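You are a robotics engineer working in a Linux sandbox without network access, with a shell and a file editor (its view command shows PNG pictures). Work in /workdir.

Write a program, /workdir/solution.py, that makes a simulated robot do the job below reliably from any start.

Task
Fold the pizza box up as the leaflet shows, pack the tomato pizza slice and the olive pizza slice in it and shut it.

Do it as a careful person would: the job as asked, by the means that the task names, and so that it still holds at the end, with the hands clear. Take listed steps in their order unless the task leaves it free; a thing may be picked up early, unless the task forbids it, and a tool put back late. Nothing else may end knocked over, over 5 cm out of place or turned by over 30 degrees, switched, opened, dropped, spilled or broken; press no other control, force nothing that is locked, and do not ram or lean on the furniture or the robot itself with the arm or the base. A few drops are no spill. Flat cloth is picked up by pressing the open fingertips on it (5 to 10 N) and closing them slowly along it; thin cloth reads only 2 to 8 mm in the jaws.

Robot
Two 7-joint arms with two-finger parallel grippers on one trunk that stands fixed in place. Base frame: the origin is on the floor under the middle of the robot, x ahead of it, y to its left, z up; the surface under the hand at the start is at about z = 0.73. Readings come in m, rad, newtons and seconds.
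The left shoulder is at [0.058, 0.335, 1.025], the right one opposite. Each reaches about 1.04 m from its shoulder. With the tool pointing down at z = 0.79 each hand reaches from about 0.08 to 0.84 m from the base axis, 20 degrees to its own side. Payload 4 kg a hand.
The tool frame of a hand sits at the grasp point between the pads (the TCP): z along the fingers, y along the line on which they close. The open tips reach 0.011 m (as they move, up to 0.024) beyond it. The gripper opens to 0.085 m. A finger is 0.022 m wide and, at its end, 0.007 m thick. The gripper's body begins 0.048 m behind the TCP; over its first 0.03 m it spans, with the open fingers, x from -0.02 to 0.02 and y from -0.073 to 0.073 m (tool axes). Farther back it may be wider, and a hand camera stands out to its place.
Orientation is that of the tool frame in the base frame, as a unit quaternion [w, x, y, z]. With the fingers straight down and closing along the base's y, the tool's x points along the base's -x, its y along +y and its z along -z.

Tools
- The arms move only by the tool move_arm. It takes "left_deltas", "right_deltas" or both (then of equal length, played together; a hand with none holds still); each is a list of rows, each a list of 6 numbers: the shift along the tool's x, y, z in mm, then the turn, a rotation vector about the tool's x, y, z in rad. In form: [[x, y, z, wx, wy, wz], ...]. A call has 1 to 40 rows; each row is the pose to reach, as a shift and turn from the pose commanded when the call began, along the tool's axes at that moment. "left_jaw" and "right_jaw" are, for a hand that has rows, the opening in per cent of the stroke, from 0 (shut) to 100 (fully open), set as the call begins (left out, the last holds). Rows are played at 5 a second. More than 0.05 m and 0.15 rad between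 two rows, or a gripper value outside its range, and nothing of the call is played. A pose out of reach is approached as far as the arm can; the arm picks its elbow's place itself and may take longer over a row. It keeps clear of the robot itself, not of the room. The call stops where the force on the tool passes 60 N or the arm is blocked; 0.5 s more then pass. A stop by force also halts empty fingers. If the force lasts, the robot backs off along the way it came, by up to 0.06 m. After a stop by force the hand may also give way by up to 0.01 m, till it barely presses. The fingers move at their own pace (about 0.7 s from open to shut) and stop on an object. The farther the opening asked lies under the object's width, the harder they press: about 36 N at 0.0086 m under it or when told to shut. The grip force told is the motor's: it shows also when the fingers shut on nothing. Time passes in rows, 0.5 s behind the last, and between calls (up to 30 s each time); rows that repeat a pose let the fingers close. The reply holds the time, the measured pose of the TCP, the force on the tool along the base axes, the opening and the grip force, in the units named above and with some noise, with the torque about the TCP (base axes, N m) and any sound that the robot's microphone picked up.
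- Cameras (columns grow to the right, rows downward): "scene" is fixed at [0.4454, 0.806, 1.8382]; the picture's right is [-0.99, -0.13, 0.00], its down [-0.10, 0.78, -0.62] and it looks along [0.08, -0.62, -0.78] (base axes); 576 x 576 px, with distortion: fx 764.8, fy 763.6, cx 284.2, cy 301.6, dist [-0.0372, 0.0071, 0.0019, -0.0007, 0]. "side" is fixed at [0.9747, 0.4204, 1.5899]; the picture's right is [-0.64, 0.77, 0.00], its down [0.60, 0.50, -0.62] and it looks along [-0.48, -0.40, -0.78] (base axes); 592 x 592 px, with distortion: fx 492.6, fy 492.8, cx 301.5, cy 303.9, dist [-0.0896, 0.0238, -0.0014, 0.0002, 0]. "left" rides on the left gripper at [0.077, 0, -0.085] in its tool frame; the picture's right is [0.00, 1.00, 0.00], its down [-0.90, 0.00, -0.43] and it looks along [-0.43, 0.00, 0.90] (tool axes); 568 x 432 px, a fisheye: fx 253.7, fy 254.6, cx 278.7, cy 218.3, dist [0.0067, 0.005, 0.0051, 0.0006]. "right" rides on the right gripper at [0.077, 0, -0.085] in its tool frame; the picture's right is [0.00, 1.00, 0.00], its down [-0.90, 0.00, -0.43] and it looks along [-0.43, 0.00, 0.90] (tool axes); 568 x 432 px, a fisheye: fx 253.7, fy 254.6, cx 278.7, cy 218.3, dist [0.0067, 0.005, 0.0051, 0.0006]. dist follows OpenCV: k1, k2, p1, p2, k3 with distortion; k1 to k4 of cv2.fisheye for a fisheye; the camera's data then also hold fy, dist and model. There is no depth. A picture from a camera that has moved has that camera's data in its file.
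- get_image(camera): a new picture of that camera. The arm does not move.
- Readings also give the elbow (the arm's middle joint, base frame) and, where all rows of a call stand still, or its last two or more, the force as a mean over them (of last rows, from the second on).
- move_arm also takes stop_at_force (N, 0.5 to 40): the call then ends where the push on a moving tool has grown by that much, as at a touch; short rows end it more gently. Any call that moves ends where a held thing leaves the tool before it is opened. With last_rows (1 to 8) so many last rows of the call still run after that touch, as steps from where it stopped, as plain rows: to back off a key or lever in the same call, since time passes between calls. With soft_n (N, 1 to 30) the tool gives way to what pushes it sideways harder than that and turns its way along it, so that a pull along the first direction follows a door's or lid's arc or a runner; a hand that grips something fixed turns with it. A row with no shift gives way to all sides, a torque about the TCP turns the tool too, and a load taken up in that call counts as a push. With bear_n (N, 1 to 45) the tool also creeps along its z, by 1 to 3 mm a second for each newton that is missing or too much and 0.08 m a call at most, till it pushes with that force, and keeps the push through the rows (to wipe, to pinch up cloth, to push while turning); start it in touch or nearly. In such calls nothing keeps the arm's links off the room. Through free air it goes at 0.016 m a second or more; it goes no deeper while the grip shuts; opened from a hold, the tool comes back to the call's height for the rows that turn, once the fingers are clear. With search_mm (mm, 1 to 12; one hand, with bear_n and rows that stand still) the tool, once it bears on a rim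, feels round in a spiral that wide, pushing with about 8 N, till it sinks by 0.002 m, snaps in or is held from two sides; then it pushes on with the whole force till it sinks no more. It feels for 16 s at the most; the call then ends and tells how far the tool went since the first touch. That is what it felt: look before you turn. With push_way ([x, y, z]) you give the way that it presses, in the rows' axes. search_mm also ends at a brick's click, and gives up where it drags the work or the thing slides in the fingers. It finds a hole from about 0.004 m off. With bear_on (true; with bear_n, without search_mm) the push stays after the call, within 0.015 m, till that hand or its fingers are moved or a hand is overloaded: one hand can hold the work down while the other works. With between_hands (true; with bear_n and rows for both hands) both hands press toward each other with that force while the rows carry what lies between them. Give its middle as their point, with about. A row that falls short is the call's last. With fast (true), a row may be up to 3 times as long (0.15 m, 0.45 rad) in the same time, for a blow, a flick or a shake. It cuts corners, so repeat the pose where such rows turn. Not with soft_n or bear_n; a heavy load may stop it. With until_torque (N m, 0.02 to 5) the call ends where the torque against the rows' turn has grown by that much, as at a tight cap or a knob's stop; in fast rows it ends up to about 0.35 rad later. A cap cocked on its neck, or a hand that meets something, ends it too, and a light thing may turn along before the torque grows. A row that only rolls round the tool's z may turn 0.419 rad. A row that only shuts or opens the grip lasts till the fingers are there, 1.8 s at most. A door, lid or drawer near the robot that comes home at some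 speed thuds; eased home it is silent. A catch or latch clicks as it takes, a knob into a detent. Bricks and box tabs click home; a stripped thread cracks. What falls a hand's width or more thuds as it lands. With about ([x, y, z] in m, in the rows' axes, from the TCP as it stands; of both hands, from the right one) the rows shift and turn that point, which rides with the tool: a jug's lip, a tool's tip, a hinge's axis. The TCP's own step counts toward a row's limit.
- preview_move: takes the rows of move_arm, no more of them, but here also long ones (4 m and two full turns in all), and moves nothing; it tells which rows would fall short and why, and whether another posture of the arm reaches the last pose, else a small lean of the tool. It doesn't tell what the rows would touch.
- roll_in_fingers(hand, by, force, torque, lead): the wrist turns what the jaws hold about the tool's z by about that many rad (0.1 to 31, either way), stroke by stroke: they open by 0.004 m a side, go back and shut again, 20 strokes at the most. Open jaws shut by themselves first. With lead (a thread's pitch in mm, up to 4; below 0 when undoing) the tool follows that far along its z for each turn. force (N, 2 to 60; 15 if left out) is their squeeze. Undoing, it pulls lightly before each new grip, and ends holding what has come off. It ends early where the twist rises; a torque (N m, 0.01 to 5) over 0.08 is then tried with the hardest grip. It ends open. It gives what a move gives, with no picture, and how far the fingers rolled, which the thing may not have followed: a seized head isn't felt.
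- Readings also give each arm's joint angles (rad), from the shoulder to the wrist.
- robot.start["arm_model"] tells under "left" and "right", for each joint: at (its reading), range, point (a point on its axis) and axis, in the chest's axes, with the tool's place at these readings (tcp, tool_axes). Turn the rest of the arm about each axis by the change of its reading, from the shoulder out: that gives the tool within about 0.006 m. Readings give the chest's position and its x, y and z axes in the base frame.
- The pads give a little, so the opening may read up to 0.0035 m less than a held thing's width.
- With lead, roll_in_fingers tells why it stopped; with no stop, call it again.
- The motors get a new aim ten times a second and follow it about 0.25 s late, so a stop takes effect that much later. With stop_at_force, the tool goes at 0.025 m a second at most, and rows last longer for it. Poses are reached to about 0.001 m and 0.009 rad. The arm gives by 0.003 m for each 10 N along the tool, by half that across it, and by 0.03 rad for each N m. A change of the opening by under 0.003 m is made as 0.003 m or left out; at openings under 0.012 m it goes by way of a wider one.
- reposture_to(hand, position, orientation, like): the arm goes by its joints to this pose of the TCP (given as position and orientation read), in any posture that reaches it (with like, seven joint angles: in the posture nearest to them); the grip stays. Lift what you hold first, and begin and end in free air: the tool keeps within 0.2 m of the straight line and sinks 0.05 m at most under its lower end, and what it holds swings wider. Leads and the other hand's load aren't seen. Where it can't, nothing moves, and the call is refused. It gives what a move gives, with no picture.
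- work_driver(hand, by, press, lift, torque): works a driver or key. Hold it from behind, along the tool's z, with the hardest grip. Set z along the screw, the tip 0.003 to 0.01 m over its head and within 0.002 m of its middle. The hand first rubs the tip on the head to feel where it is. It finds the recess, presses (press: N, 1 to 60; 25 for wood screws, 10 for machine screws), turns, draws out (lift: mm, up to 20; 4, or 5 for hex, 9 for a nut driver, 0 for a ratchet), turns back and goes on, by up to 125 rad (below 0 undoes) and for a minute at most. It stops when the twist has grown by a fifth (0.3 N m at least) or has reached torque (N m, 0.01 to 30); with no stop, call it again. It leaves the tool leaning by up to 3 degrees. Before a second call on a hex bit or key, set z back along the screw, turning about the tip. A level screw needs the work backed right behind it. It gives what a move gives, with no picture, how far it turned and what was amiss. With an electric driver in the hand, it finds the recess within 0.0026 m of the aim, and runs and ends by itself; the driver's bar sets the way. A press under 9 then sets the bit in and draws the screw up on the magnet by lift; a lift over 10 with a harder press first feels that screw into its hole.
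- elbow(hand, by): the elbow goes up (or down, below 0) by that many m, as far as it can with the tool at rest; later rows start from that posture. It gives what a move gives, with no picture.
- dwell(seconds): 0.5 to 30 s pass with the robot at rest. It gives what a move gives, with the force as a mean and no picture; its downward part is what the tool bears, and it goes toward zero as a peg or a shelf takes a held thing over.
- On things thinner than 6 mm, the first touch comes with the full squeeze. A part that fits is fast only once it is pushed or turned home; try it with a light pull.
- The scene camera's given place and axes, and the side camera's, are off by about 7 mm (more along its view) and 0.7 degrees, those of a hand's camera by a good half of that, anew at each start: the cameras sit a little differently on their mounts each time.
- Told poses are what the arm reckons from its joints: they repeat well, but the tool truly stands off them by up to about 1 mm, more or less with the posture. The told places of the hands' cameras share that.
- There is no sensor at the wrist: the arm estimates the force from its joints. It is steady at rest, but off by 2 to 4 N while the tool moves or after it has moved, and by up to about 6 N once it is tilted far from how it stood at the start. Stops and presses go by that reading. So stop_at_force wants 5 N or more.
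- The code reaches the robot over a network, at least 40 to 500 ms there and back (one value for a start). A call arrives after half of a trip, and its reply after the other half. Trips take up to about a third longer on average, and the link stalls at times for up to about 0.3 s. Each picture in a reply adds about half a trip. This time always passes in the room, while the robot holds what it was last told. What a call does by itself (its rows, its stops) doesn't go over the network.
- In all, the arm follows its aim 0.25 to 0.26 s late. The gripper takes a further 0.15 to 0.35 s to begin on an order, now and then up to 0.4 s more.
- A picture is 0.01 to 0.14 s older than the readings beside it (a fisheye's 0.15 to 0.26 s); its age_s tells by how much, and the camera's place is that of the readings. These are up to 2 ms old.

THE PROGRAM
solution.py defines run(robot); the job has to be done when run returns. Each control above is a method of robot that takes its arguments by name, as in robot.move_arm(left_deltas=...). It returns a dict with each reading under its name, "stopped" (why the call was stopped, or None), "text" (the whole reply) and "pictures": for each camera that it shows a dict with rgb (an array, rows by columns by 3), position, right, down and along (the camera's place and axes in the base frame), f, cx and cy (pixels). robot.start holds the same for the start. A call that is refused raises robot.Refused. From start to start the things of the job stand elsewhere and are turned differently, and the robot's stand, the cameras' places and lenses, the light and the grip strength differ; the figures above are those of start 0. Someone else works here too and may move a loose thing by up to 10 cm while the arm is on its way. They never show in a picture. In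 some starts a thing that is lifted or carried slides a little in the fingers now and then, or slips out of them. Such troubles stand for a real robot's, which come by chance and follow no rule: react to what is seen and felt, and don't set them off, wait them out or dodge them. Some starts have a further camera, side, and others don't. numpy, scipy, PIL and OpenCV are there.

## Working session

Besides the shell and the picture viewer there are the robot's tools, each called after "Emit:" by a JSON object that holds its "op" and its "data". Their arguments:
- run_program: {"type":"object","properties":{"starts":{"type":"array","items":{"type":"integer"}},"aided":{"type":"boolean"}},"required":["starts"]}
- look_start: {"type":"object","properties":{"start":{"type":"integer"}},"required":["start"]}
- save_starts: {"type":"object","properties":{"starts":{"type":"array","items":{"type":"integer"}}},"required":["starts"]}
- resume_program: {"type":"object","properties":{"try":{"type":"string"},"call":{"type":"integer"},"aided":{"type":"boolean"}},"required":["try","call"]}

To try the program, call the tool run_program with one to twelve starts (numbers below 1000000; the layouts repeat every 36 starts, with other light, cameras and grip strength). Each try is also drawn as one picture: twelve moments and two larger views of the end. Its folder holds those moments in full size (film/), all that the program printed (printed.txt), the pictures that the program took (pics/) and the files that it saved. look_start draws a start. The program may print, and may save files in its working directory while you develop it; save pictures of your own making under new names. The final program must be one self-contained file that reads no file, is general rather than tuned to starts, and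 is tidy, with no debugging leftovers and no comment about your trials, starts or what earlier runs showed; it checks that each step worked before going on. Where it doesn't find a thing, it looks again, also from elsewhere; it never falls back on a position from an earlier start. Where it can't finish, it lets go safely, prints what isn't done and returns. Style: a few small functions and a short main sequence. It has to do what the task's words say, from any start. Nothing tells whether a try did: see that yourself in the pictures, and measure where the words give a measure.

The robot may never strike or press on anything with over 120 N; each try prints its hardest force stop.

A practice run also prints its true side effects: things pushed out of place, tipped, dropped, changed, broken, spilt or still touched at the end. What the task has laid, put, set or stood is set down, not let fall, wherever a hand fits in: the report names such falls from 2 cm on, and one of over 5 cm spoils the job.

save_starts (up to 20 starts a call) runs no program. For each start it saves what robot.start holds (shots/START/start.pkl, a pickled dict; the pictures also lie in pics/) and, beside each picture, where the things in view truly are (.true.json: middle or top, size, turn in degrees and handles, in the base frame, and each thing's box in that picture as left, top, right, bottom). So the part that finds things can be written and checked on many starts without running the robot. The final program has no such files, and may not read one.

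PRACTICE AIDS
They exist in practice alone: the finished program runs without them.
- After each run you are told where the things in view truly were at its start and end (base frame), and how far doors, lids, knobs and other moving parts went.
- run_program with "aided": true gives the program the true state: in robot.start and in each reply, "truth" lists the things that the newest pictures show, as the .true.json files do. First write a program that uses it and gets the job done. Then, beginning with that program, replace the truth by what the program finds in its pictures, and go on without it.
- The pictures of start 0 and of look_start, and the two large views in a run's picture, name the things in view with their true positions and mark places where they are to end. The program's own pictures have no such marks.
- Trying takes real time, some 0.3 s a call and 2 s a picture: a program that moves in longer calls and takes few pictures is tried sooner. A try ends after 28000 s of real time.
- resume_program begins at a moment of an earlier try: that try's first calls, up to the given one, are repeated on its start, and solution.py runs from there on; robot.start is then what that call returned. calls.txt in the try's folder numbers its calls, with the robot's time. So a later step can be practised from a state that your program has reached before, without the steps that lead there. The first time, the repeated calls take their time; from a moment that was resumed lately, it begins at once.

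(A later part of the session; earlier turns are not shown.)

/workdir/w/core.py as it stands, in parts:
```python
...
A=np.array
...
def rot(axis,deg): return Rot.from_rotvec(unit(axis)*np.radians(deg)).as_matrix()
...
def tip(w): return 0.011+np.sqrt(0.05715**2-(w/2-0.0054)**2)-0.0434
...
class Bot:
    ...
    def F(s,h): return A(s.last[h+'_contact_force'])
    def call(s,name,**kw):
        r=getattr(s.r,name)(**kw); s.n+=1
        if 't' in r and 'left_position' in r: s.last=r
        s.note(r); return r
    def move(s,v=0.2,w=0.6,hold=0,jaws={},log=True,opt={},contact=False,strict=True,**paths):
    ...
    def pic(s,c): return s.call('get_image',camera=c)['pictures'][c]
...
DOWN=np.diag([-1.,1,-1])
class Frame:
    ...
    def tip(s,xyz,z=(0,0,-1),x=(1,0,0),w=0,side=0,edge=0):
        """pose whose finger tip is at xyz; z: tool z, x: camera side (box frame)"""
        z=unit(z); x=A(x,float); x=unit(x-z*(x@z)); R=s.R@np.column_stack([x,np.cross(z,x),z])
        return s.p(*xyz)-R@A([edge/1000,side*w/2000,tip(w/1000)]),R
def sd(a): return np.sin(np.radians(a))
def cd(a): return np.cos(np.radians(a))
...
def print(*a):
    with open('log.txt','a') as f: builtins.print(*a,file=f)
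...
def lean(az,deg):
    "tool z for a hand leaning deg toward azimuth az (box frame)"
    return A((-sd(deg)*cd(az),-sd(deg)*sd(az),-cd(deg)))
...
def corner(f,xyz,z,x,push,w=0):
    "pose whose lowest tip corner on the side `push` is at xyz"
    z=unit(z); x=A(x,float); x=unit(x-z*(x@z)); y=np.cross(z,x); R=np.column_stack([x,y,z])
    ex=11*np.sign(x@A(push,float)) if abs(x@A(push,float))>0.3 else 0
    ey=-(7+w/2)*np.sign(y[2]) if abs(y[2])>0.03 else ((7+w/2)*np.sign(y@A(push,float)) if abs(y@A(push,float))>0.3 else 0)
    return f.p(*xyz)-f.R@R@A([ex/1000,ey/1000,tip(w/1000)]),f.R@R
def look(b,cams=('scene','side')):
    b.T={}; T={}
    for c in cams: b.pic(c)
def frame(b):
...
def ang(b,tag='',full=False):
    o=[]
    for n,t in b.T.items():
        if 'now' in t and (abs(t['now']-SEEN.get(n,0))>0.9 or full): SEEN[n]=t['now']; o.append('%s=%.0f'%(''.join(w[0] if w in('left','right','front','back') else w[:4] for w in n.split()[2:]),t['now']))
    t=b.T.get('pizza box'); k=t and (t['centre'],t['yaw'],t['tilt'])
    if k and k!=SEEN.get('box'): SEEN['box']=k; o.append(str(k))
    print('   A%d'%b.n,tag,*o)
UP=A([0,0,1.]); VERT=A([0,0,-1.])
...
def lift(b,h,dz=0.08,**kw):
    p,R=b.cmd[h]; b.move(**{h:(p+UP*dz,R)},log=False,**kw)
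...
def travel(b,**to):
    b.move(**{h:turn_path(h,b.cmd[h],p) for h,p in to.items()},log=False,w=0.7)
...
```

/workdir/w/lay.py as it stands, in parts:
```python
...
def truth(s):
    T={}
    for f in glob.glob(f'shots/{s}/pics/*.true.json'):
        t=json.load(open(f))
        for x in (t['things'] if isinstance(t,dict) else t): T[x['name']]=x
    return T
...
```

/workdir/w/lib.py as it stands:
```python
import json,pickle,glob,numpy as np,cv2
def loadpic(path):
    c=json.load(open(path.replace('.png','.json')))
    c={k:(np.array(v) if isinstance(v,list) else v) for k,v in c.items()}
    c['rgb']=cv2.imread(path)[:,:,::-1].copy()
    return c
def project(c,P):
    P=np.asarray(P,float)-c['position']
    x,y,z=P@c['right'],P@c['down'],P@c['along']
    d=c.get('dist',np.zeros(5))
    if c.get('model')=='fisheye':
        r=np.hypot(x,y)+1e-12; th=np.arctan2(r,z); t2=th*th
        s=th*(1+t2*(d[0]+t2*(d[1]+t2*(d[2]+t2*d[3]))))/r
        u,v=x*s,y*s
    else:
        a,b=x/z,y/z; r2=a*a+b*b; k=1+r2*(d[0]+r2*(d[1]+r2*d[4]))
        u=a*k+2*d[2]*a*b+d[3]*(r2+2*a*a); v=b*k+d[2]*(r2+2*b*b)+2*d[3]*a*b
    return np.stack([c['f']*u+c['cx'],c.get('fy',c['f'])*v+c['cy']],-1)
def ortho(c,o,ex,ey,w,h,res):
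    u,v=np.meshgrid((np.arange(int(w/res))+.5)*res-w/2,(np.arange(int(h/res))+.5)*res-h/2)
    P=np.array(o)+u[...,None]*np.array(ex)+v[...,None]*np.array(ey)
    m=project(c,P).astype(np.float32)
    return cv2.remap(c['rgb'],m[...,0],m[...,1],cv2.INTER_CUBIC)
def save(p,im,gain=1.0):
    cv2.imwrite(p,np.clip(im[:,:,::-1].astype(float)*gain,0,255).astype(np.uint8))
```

Emit:
{"op": "resume_program", "data": {"try": "038_start4", "call": 308, "aided": true}}

```text
start 4: the program ran to its end; ended at 769 s after 19 calls; force stops 0; side effects: pizza box front is still touched; picture: runs/039_start4/film.png
truly, at the start (base frame, m): pizza box middle [0.367, -0.083, 0.731], turned 180.0 degrees; tomato pizza slice middle [0.317, 0.289, 0.75], turned 62.0 degrees; pizza box inside top [0.367, -0.084, 0.732], turned 180.0 degrees; olive pizza slice middle [0.394, 0.251, 0.75], turned 67.0 degrees; serving board middle [0.355, 0.27, 0.736], turned -26.0 degrees; bottle pump middle [0.501, 0.57, 0.796], turned 0.0 degrees; pizza box left side middle [0.484, -0.084, 0.731], turned to 0.0 degrees (shut 90.0, open 0.0); pizza box left front ear middle [0.485, 0.038, 0.731], turned to -0.0 degrees (shut 90.0, open 0.0); pizza box left back ear middle [0.483, -0.204, 0.731], turned to 0.0 degrees (shut 90.0, open 0.0); pizza box front wall middle [0.368, 0.038, 0.731], turned to -0.0 degrees (shut 90.0, open 0.0); pizza box back wall middle [0.366, -0.204, 0.731], turned to -0.0 degrees (shut 90.0, open 0.0); pizza box leaflet middle [0.732, -0.117, 0.863], turned -72.0 degrees; pizza box wall top middle [0.368, 0.066, 0.731], turned to -0.0 degrees (shut 90.0, open 0.0); pizza box inner wall middle [0.369, 0.094, 0.731], turned to -0.0 degrees (shut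 90.0, open 0.0); pizza box right side middle [0.25, -0.082, 0.731], turned to 0.0 degrees (shut 90.0, open 0.0); palm brush middle [0.58, 0.575, 0.774], turned 90.0 degrees
truly, at the end (base frame, m): pizza box middle [0.313, -0.03, 0.731], turned 180.0 degrees; tomato pizza slice middle [0.313, -0.078, 0.74], turned -1.0 degrees; pizza box inside top [0.313, -0.031, 0.732], turned 180.0 degrees; olive pizza slice middle [0.313, -0.007, 0.74], turned 0.0 degrees; pizza box wall top middle [0.313, 0.063, 0.783], turned to 92.6 degrees (shut 90.0, open 0.0); pizza box front wall middle [0.313, 0.065, 0.757], turned to 89.5 degrees (shut 90.0, open 0.0); pizza box inner wall middle [0.313, 0.06, 0.757], turned to 86.6 degrees (shut 90.0, open 0.0); pizza box lid flap middle [0.313, 0.037, 0.852], turned to 100.5 degrees (shut 90.0, open 0.0); pizza box right front ear middle [0.251, 0.063, 0.757], turned to 89.6 degrees (shut 90.0, open 0.0); pizza box lid middle [0.313, -0.05, 0.828], turned to 65.4 degrees (shut 90.0, open 0.0); pizza box right lid wing middle [0.226, -0.036, 0.812], turned to 93.0 degrees (shut 90.0, open 0.0); pizza box left lid wing middle [0.399, -0.036, 0.812], turned to 93.8 degrees (shut 90.0, open 0.0); pizza box right side middle [0.222, -0.029, 0.757], turned to 89.4 degrees (shut 90.0, open 0.0); pizza box left side middle [0.404, -0.03, 0.757], turned to 90.0 degrees (shut 90.0, open 0.0); serving board middle [0.355, 0.27, 0.736], turned -26.0 degrees; pizza box back wall middle [0.313, -0.127, 0.757], turned to 85.0 degrees (shut 90.0, open 0.0)
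truly, parts that move: pizza box left side turns from 90 (shut) to 0 (open) degrees: 0 at the start, 0 to 90.2 on the way, 90 at the end; pizza box left front ear turns from 90 (shut) to 0 (open) degrees: -0 at the start, -0 to -0 on the way, -0 at the end; pizza box left back ear turns from 90 (shut) to 0 (open) degrees: 0 at the start, 0 to 90.1 on the way, 90 at the end; pizza box front wall turns from 90 (shut) to 0 (open) degrees: -0 at the start, -0 to 90.5 on the way, 89.5 at the end; pizza box back wall turns from 90 (shut) to 0 (open) degrees: -0 at the start, -0 to 90.5 on the way, 85 at the end; pizza box wall top turns from 90 (shut) to 0 (open) degrees: -0 at the start, -0 to 92.6 on the way, 92.6 at the end; pizza box inner wall turns from 90 (shut) to 0 (open) degrees: -0 at the start, -0 to 86.6 on the way, 86.6 at the end; pizza box right side turns from 90 (shut) to 0 (open) degrees: 0 at the start, 0 to 89.5 on the way, 89.4 at the end
```

```bash
cd /workdir; d=$(ls -d runs/* | tail -1); echo $d; cut -c1-200 $d/log.txt
```

```text
runs/039_start4
   A2 start walltop=93 fwall=90 innewall=87 lidflap=101 lid=90 rfear=90 rlidwing=93 llidwing=94 rside=90 lside=90 bwall=90 rbear=90 ([0.312, -0.03, 0.731], 180.0, 0)
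   FRAME 0.3122 -0.0296 179.7 n=5
   A3 92 [-1.3 -0.2  1.9] [0.1 1.6 0.7] lid=92
   A4 93 [-2.2 -1.3  7.5] [0.2 1.6 0.6]
   A5 94 [-2.9 -2.5 12.5] [0.4 1.6 0.6]
   A6 95 [-4.8 -2.9 19.1] [0.4 1.7 0.5] ([0.313, -0.03, 0.731], 180.0, 0)
   A7 96 [-5.6 -3.5 23.8] [0.4 1.8 0.5]
   A8 97 [-5.6 -3.8 29.9] [0.5 1.9 0.6]
   A11 off lid=68 bwall=85
   A16 off
   A17 later lid=65
   A19 end
```

```bash
cd /workdir; cat > w/e4.py <<'E'
def main(b):
    look(b); ang(b,'start'); f=frame(b)
    def G(a,psi,R=233.5,w=1.5,off=18): return f.tip((0,94.7+R*cd(a)+off*cd(psi),R*sd(a)+off*sd(psi)),(0,-cd(psi),-sd(psi)),X,w)
    back=(0,1,0)
    travel(b,left=G(0,112,off=90),right=corner(f,(0,420,200),lean(90,20),back,(0,-1,0)))
    b.move(left=G(0,112),jaws={'left':36},v=0.1,log=False); b.move(left=G(0,112),jaws={'left':0},hold=5,contact=True); ang(b,'pinched')
    b.move(left=[G(a,112+a*0.15,233.5) for a in (5,10,20,30,40,50,60,70,78,85)],v=0.1,contact=True,log=False); ang(b,b.F('left'))
    def P(beta,gam,d,t,gap=0):
        th=beta+gam; return corner(f,(0,94.7+52*cd(beta)+d*cd(th)+(1+gap)*sd(th),0.75+52*sd(beta)+d*sd(th)-(1+gap)*cd(th)),lean(90,t),back,(0,-1,0))
    b.move(right=[P(85,0,70,45,70),P(85,0,70,45,12),P(85,0,70,45,1)],v=0.12,contact=True,log=False); ang(b,'behind')
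    b.move(left=b.cmd['left'],jaws={'left':50},hold=3,contact=True,log=False); ang(b,'let go')
    b.move(left=G(85,125,234,off=80),log=False); ang(b,'off')
    H=lambda Y,z,t=70:f.tip((0,Y,z),lean(-90,t),(0,1,1))
    b.move(left=b.cmd['left'],jaws={'left':0},log=False); travel(b,left=H(-130,220,50))
    b.move(left=[H(-135,38,60),H(-101,38,60)],v=0.15,log=False,contact=True); ang(b,'stop')
    print('CALL ready',b.n)
    for g,d,t in ((0,45,40),(15,40,35),(30,40,28),(45,42,20),(58,70,12),(66,100,6),(70,120,0)):
        b.move(right=P(90,g,d,t),v=0.05,contact=True,log=False); ang(b,'%s %s %s'%(g,b.F('right'),b.F('left')))
    b.move(left=[H(-130,45,62),H(-130,115)],v=0.1,contact=True,log=False); ang(b,'before'); b.pic('side')
    for Y in (-105,-95,-84): b.move(left=H(Y,-15-Y),v=0.04,contact=True,log=False); ang(b,'tuck %s'%b.F('left'))
    b.pic('side')
    b.move(left=H(-87.5,66.5),right=P(90,80,135,0),v=0.03,contact=True,log=False); ang(b,'in %s %s'%(b.F('right'),b.F('left')))
    b.move(left=[H(-125,75)],v=0.06,contact=True,log=False); ang(b,'out')
    print('CALL tucked',b.n)
    for g,d,t in ((85,150,0),(89,155,0),(91.5,158,0)):
        ok=b.move(right=P(90,g,d,t),v=0.025,contact=True,log=False,opt=dict(stop_at_force=15)); ang(b,'%s %s %s'%(g,b.F('right'),b.F('left')))
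        if not ok: break
    b.pic('side'); print('CALL down',b.n)
    lift(b,'right',0.15,v=0.05); ang(b,'off'); b.move(left=[H(-150,150)],log=False); b.call('dwell',seconds=30); look(b); ang(b,'final',True)
E
cat w/core.py w/st.py w/e4.py > solution.py
```

```text
(no output)
```

Emit:
{"op": "resume_program", "data": {"try": "036_start4", "call": 281, "aided": true}}

```text
start 4: the program ran to its end; ended at 680 s after 38 calls; force stops 0; side effects: none; picture: runs/040_start4/film.png
truly, at the start (base frame, m): pizza box middle [0.367, -0.083, 0.731], turned 180.0 degrees; tomato pizza slice middle [0.317, 0.289, 0.75], turned 62.0 degrees; pizza box inside top [0.367, -0.084, 0.732], turned 180.0 degrees; olive pizza slice middle [0.394, 0.251, 0.75], turned 67.0 degrees; serving board middle [0.355, 0.27, 0.736], turned -26.0 degrees; bottle pump middle [0.501, 0.57, 0.796], turned 0.0 degrees; pizza box left side middle [0.484, -0.084, 0.731], turned to 0.0 degrees (shut 90.0, open 0.0); pizza box left front ear middle [0.485, 0.038, 0.731], turned to -0.0 degrees (shut 90.0, open 0.0); pizza box left back ear middle [0.483, -0.204, 0.731], turned to 0.0 degrees (shut 90.0, open 0.0); pizza box front wall middle [0.368, 0.038, 0.731], turned to -0.0 degrees (shut 90.0, open 0.0); pizza box back wall middle [0.366, -0.204, 0.731], turned to -0.0 degrees (shut 90.0, open 0.0); pizza box leaflet middle [0.732, -0.117, 0.863], turned -72.0 degrees; pizza box wall top middle [0.368, 0.066, 0.731], turned to -0.0 degrees (shut 90.0, open 0.0); pizza box inner wall middle [0.369, 0.094, 0.731], turned to -0.0 degrees (shut 90.0, open 0.0); pizza box right side middle [0.25, -0.082, 0.731], turned to 0.0 degrees (shut 90.0, open 0.0);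 palm brush middle [0.58, 0.575, 0.774], turned 90.0 degrees
truly, at the end (base frame, m): pizza box middle [0.311, -0.031, 0.731], turned 180.0 degrees; tomato pizza slice middle [0.311, -0.081, 0.74], turned -2.0 degrees; pizza box inside top [0.311, -0.033, 0.732], turned 180.0 degrees; olive pizza slice middle [0.311, -0.009, 0.74], turned 0.0 degrees; pizza box wall top middle [0.311, 0.061, 0.783], turned to 92.6 degrees (shut 90.0, open 0.0); pizza box lid flap middle [0.311, 0.055, 0.77], turned to 89.6 degrees (shut 90.0, open 0.0); pizza box front wall middle [0.311, 0.063, 0.757], turned to 89.5 degrees (shut 90.0, open 0.0); pizza box inner wall middle [0.311, 0.058, 0.757], turned to 86.6 degrees (shut 90.0, open 0.0); pizza box right front ear middle [0.249, 0.061, 0.757], turned to 89.6 degrees (shut 90.0, open 0.0); pizza box lid middle [0.311, -0.037, 0.787], turned to 89.6 degrees (shut 90.0, open 0.0); serving board middle [0.355, 0.27, 0.736], turned -26.0 degrees; pizza box left lid wing middle [0.397, -0.033, 0.767], turned to 94.2 degrees (shut 90.0, open 0.0); pizza box right lid wing middle [0.224, -0.032, 0.767], turned to 93.4 degrees (shut 90.0, open 0.0); pizza box left side middle [0.402, -0.032, 0.757], turned to 90.1 degrees (shut 90.0, open 0.0); pizza box right side middle [0.219, -0.031, 0.757], turned to 89.4 degrees (shut 90.0, open 0.0); pizza box back wall middle [0.31, -0.127, 0.757], turned to 87.6 degrees (shut 90.0, open 0.0)
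truly, parts that move: pizza box left side turns from 90 (shut) to 0 (open) degrees: 0 at the start, 0 to 90.2 on the way, 90.1 at the end; pizza box left front ear turns from 90 (shut) to 0 (open) degrees: -0 at the start, -0 to -0 on the way, -0 at the end; pizza box left back ear turns from 90 (shut) to 0 (open) degrees: 0 at the start, 0 to 90.1 on the way, 90 at the end; pizza box front wall turns from 90 (shut) to 0 (open) degrees: -0 at the start, -0 to 90.5 on the way, 89.5 at the end; pizza box back wall turns from 90 (shut) to 0 (open) degrees: -0 at the start, -0 to 90.5 on the way, 87.6 at the end; pizza box wall top turns from 90 (shut) to 0 (open) degrees: -0 at the start, -0 to 92.6 on the way, 92.6 at the end; pizza box inner wall turns from 90 (shut) to 0 (open) degrees: -0 at the start, -0 to 86.6 on the way, 86.6 at the end; pizza box right side turns from 90 (shut) to 0 (open) degrees: 0 at the start, 0 to 89.4 on the way, 89.4 at the end
```

```bash
cd /workdir; d=$(ls -d runs/* | tail -1); echo $d; cut -c1-200 $d/log.txt
```

```text
runs/040_start4
   A2 start walltop=93 innewall=87 fwall=90 lside=90 rfear=90 rside=89 lidflap=101 lbear=87 rbear=84 llidwing=94 rlidwing=93 ([0.311, -0.033, 0.731], 180.0, 0)
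   FRAME 0.3108 -0.0326 179.7 n=5
5 t596 left [ 0.3091 -0.3444  0.7699] err [-0.   0.4  0.4] 0.004 F [-1.1  2.6  2.2] w 0.0019  
   A5 pinched lidflap=112 lid=-1 ([0.31, -0.032, 0.731], 180.0, 0)
   A6 [0.  0.3 1.3] lidflap=39 lbear=89 rbear=89 bwall=76 lid=10 ([0.311, -0.028, 0.731], 180.0, 0)
   A7 behind bwall=79 lid=6
   A8 let go lidflap=67
   A9 off ([0.311, -0.027, 0.731], 180.0, 0)
   A12 stop bwall=81 ([0.311, -0.032, 0.731], 180.0, 0)
CALL ready 12
   A13 0 [-2.2  1.7  3.1] [0.6 0.7 1.7] bwall=87
   A14 15 [-1.8 -0.4  2.1] [0.4 1.8 1.7] lbear=90 rbear=90 bwall=90 lid=13 ([0.311, -0.031, 0.731], 180.0, 0)
   A15 30 [-1.2 -0.7 -1.7] [0.8 1.8 1.5] fwall=90 lid=27 ([0.31, -0.031, 0.731], 180.0, 0)
   A16 45 [-0.7 -3.  -0.5] [0.7 1.6 1.5] lid=41 ([0.311, -0.031, 0.731], 180.0, 0)
   A17 58 [-0.3 -1.9  0.3] [0.8 1.5 1.5] lid=56
   A18 66 [-2.2 -0.8  0.3] [0.9 1.7 1.7] lidflap=68 lid=64
   A19 70 [-1.2  0.1 -0.4] [1.1 1.2 1.4] lid=69
   A20 before fwall=90
   A22 tuck [0.2 1.8 0.7] lidflap=70
   A23 tuck [0.  2.6 0.6] lidflap=87
   A24 tuck [-1.2  2.6  3.3] lidflap=103 bwall=88 lid=72
   A26 in [-1.5 -1.6  1.8] [-1.6  3.2  2.7] lidflap=109 bwall=90 lid=79
   A27 out lidflap=96
CALL tucked 27
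   A28 85 [-1.  -1.6  1.6] [0.1 1.2 0.9] lid=84
   A29 89 [-1.  -1.1  2.6] [0.1 1.2 0.9] lidflap=92 lid=88
   A30 91.5 [-0.7 -1.5  2.3] [0.  1.2 0.9] lidflap=90 lid=90
CALL down 31
   A32 off bwall=88
   A36 final walltop=93 lidflap=90 fwall=90 innewall=87 rfear=90 lid=90 llidwing=94 rlidwing=93 lside=90 rside=89 bwall=88
   A38 end
```

View /workdir/runs/040_start4/film.png

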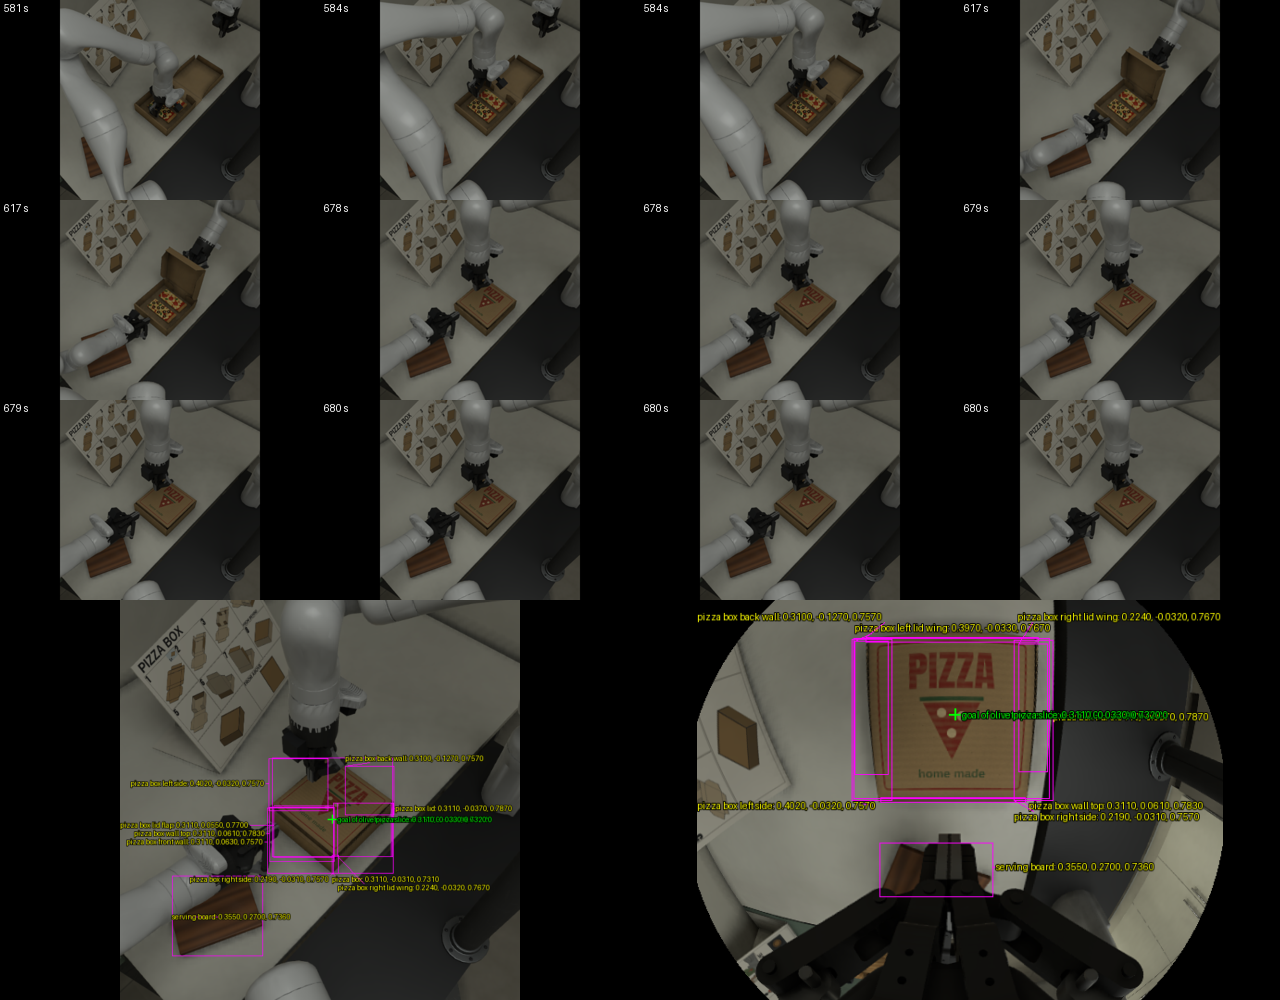

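```bash
cd /workdir; cp w/e4.py w/e8.py; cat w/off.py w/chk.py | head -120
```

```text
import pickle,sys
exec(open('/workdir/w/core.py').read().split('import builtins')[0]); exec(open('/workdir/w/kin.py').read())
S=pickle.load(open('/workdir/shots/4/start.pkl','rb'))
ARM={h:Arm(S['arm_model'][h],A(S['chest position'])) for h in ('left','right')}
def lean(az,deg):
    "tool z for a hand leaning deg toward azimuth az (box frame)"
    return (-sd(deg)*cd(az),-sd(deg)*sd(az),-cd(deg))
def hdir(az): return (cd(az),sd(az),0)
exec(open('/workdir/w/off.py').read()); exec('def lean'+open('/workdir/w/core.py').read().split('def lean')[1].split('def look')[0])
for c in ((0.367,-0.083),(0.35,-0.3),(0.5,-0.3)):
  f=Frame(c,180)
  for Y in (-20,230):
   for V in (15,20,25,30):
    out=[]
    for x,z in ((153,0),(50,15)):
        l=corner(f,(x,Y,z),lean(-90,V),(1,0,0),(-1,0,0)); r=corner(f,(-x,Y,z),lean(90,V),(1,0,0),(1,0,0))
        out+=['gap %.0f'%min(gap(l,0,r,0),gap(r,0,l,0))]+['%s %.3f %.2f'%(h,*ARM[h].ik(*p)[1:]) for h,p in (('left',l),('right',r))]
    print(c,Y,V,out)
```

```bash
cd /workdir; python3 w/lay.py >/dev/null; python3 - <<'E'
import sys,collections,pickle; sys.path.insert(0,'w')
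from lay import *
C=collections.Counter(); Z=collections.Counter()
for s in range(36):
    T=truth(s); C.update(T.keys()); b=T['pizza box']; Z[(b['centre'][2],tuple(b['size']))]+=1
print(C); print(Z)
for s in range(0,36,5):
    S=pickle.load(open(f'shots/{s}/start.pkl','rb')); print(s,S['left_position'],S['right_position'],S['chest position'],list(S['pictures']))
E
```

```text
Counter({'pizza box': 36, 'tomato pizza slice': 36, 'pizza box inside': 36, 'olive pizza slice': 36, 'pizza box back wall': 36, 'pizza box left side': 36, 'serving board': 34, 'pizza box left back ear': 34, 'pizza box front wall': 33, 'pizza box wall top': 33, 'pizza box right side': 29, 'pizza box left front ear': 29, 'pizza box right back ear': 26, 'pizza box inner wall': 25, 'pizza box lid': 20, 'bottle pump': 20, 'pizza box right front ear': 19, 'pizza box leaflet': 19, 'pizza box left lid wing': 16, 'palm brush': 10, 'pizza box right lid wing': 9, 'pizza box lid flap': 2, 'small wooden board': 1, 'soap tidy': 1})
Counter({(0.731, (0.182, 0.189, 0.002)): 36})
0 [0.4799, 0.2553, 1.0056] [0.5056, -0.2002, 1.031] [-0.0001, 0.0001, 1.0249] ['scene', 'right', 'left', 'side']
5 [0.519, 0.1611, 1.0319] [0.4969, -0.2209, 1.0132] [-0.0001, -0.0, 1.0248] ['scene', 'right', 'left', 'side']
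10 [0.5726, 0.5201, 0.9813] [0.4474, -0.1062, 1.0563] [0.0, -0.0001, 1.0246] ['scene', 'right', 'left', 'side']
15 [0.5042, 0.2029, 0.9902] [0.4994, -0.2138, 0.9908] [-0.0001, -0.0001, 1.0248] ['scene', 'right', 'left', 'side']
20 [0.5398, 0.3187, 0.9697] [0.5082, -0.193, 0.9924] [0.0001, -0.0, 1.0248] ['scene', 'right', 'left', 'side']
25 [0.5088, 0.1912, 0.987] [0.5024, -0.2074, 1.0182] [0.0, -0.0002, 1.0249] ['scene', 'right', 'left', 'side']
30 [0.4907, 0.2336, 1.0023] [0.4974, -0.2204, 1.0541] [0.0001, -0.0001, 1.0247] ['scene', 'right', 'left', 'side']
35 [0.4997, 0.2129, 1.0538] [0.5002, -0.2122, 1.041] [0.0, 0.0002, 1.0248] ['scene', 'right', 'left', 'side']
```

View /workdir/w/a.png

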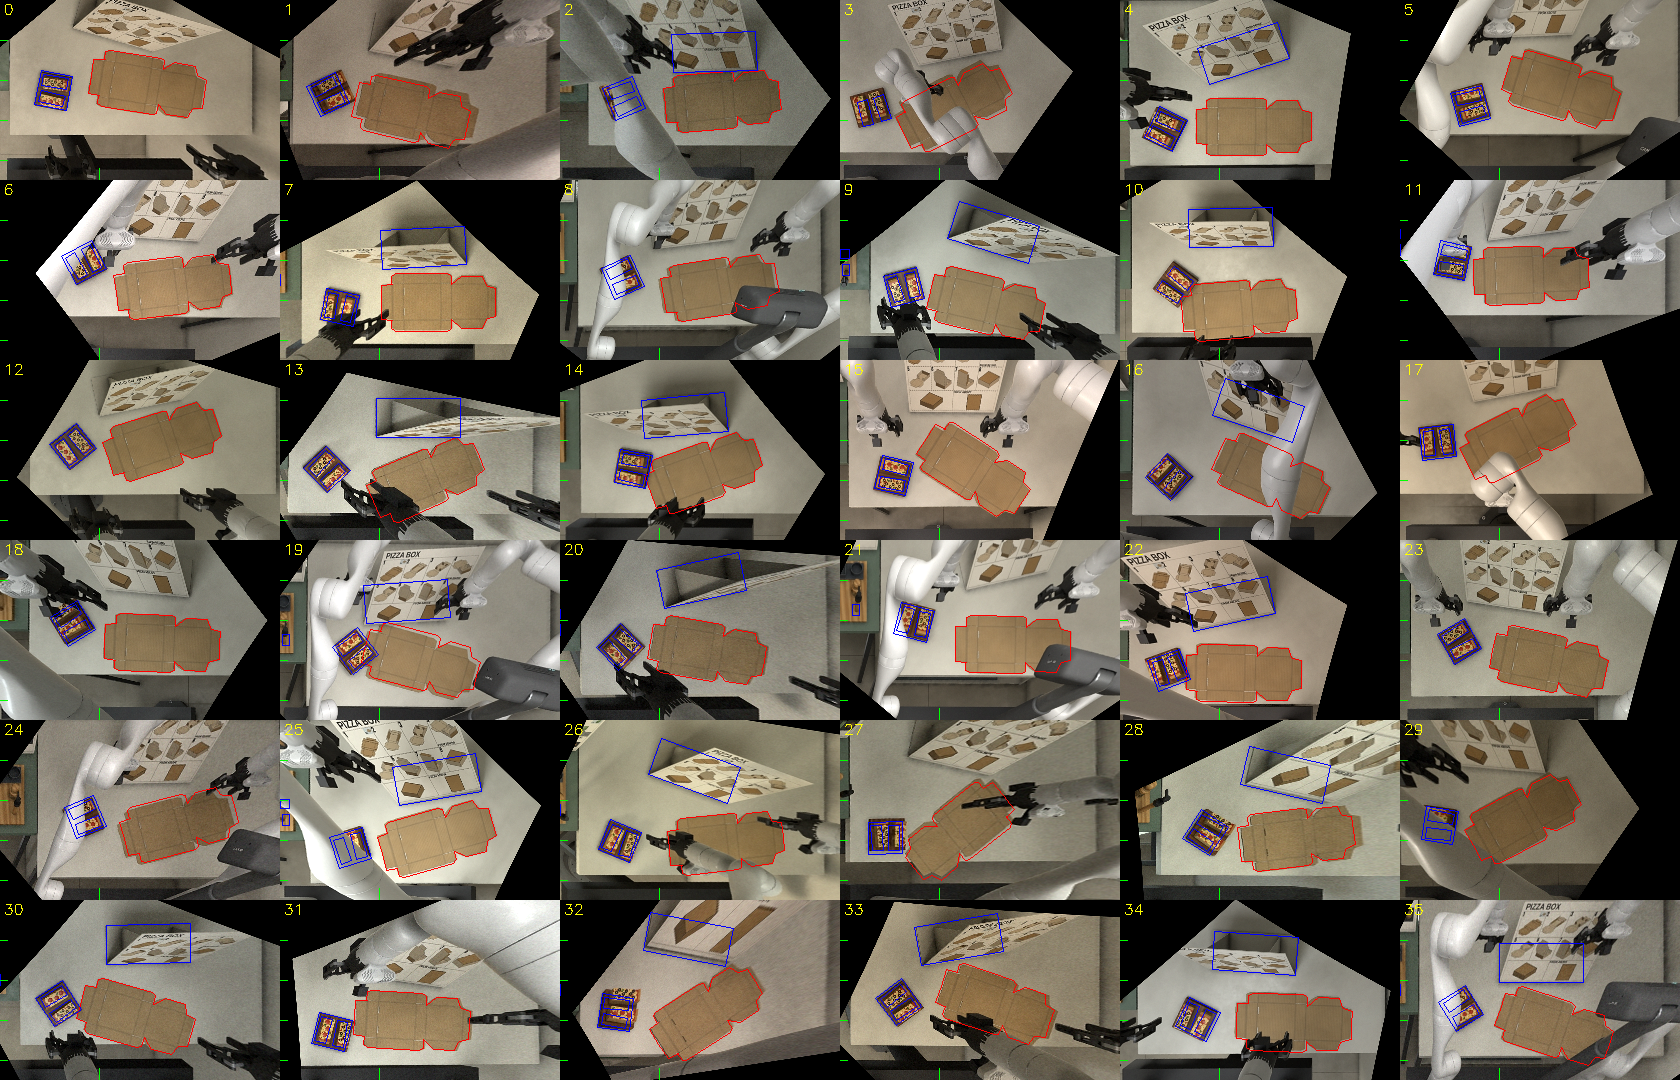

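```bash
cd /workdir; cat > w/e4.py <<'E'
def main(b):
    P=lambda x,y,z,az:(A([x,y,z]),rot(UP,az-180)@DOWN)
    b.move(left=P(0.42,0.17,1.09,180),right=P(0.42,-0.22,1.09,180),jaws=dict(left=0,right=0),log=False,hold=2)
    b.pic('left'); b.pic('right')
    travel(b,left=P(0.42,0.1,1.06,360),right=P(0.42,-0.27,1.06,0)); b.move(left=b.cmd['left'],hold=1,log=False)
    b.pic('left'); b.pic('right')
    json.dump(b.T,open('truth.json','w'))
def run(robot): main(Bot(robot))
E
cat w/core.py w/st.py w/e4.py > solution.py
```

```text
(no output)
```

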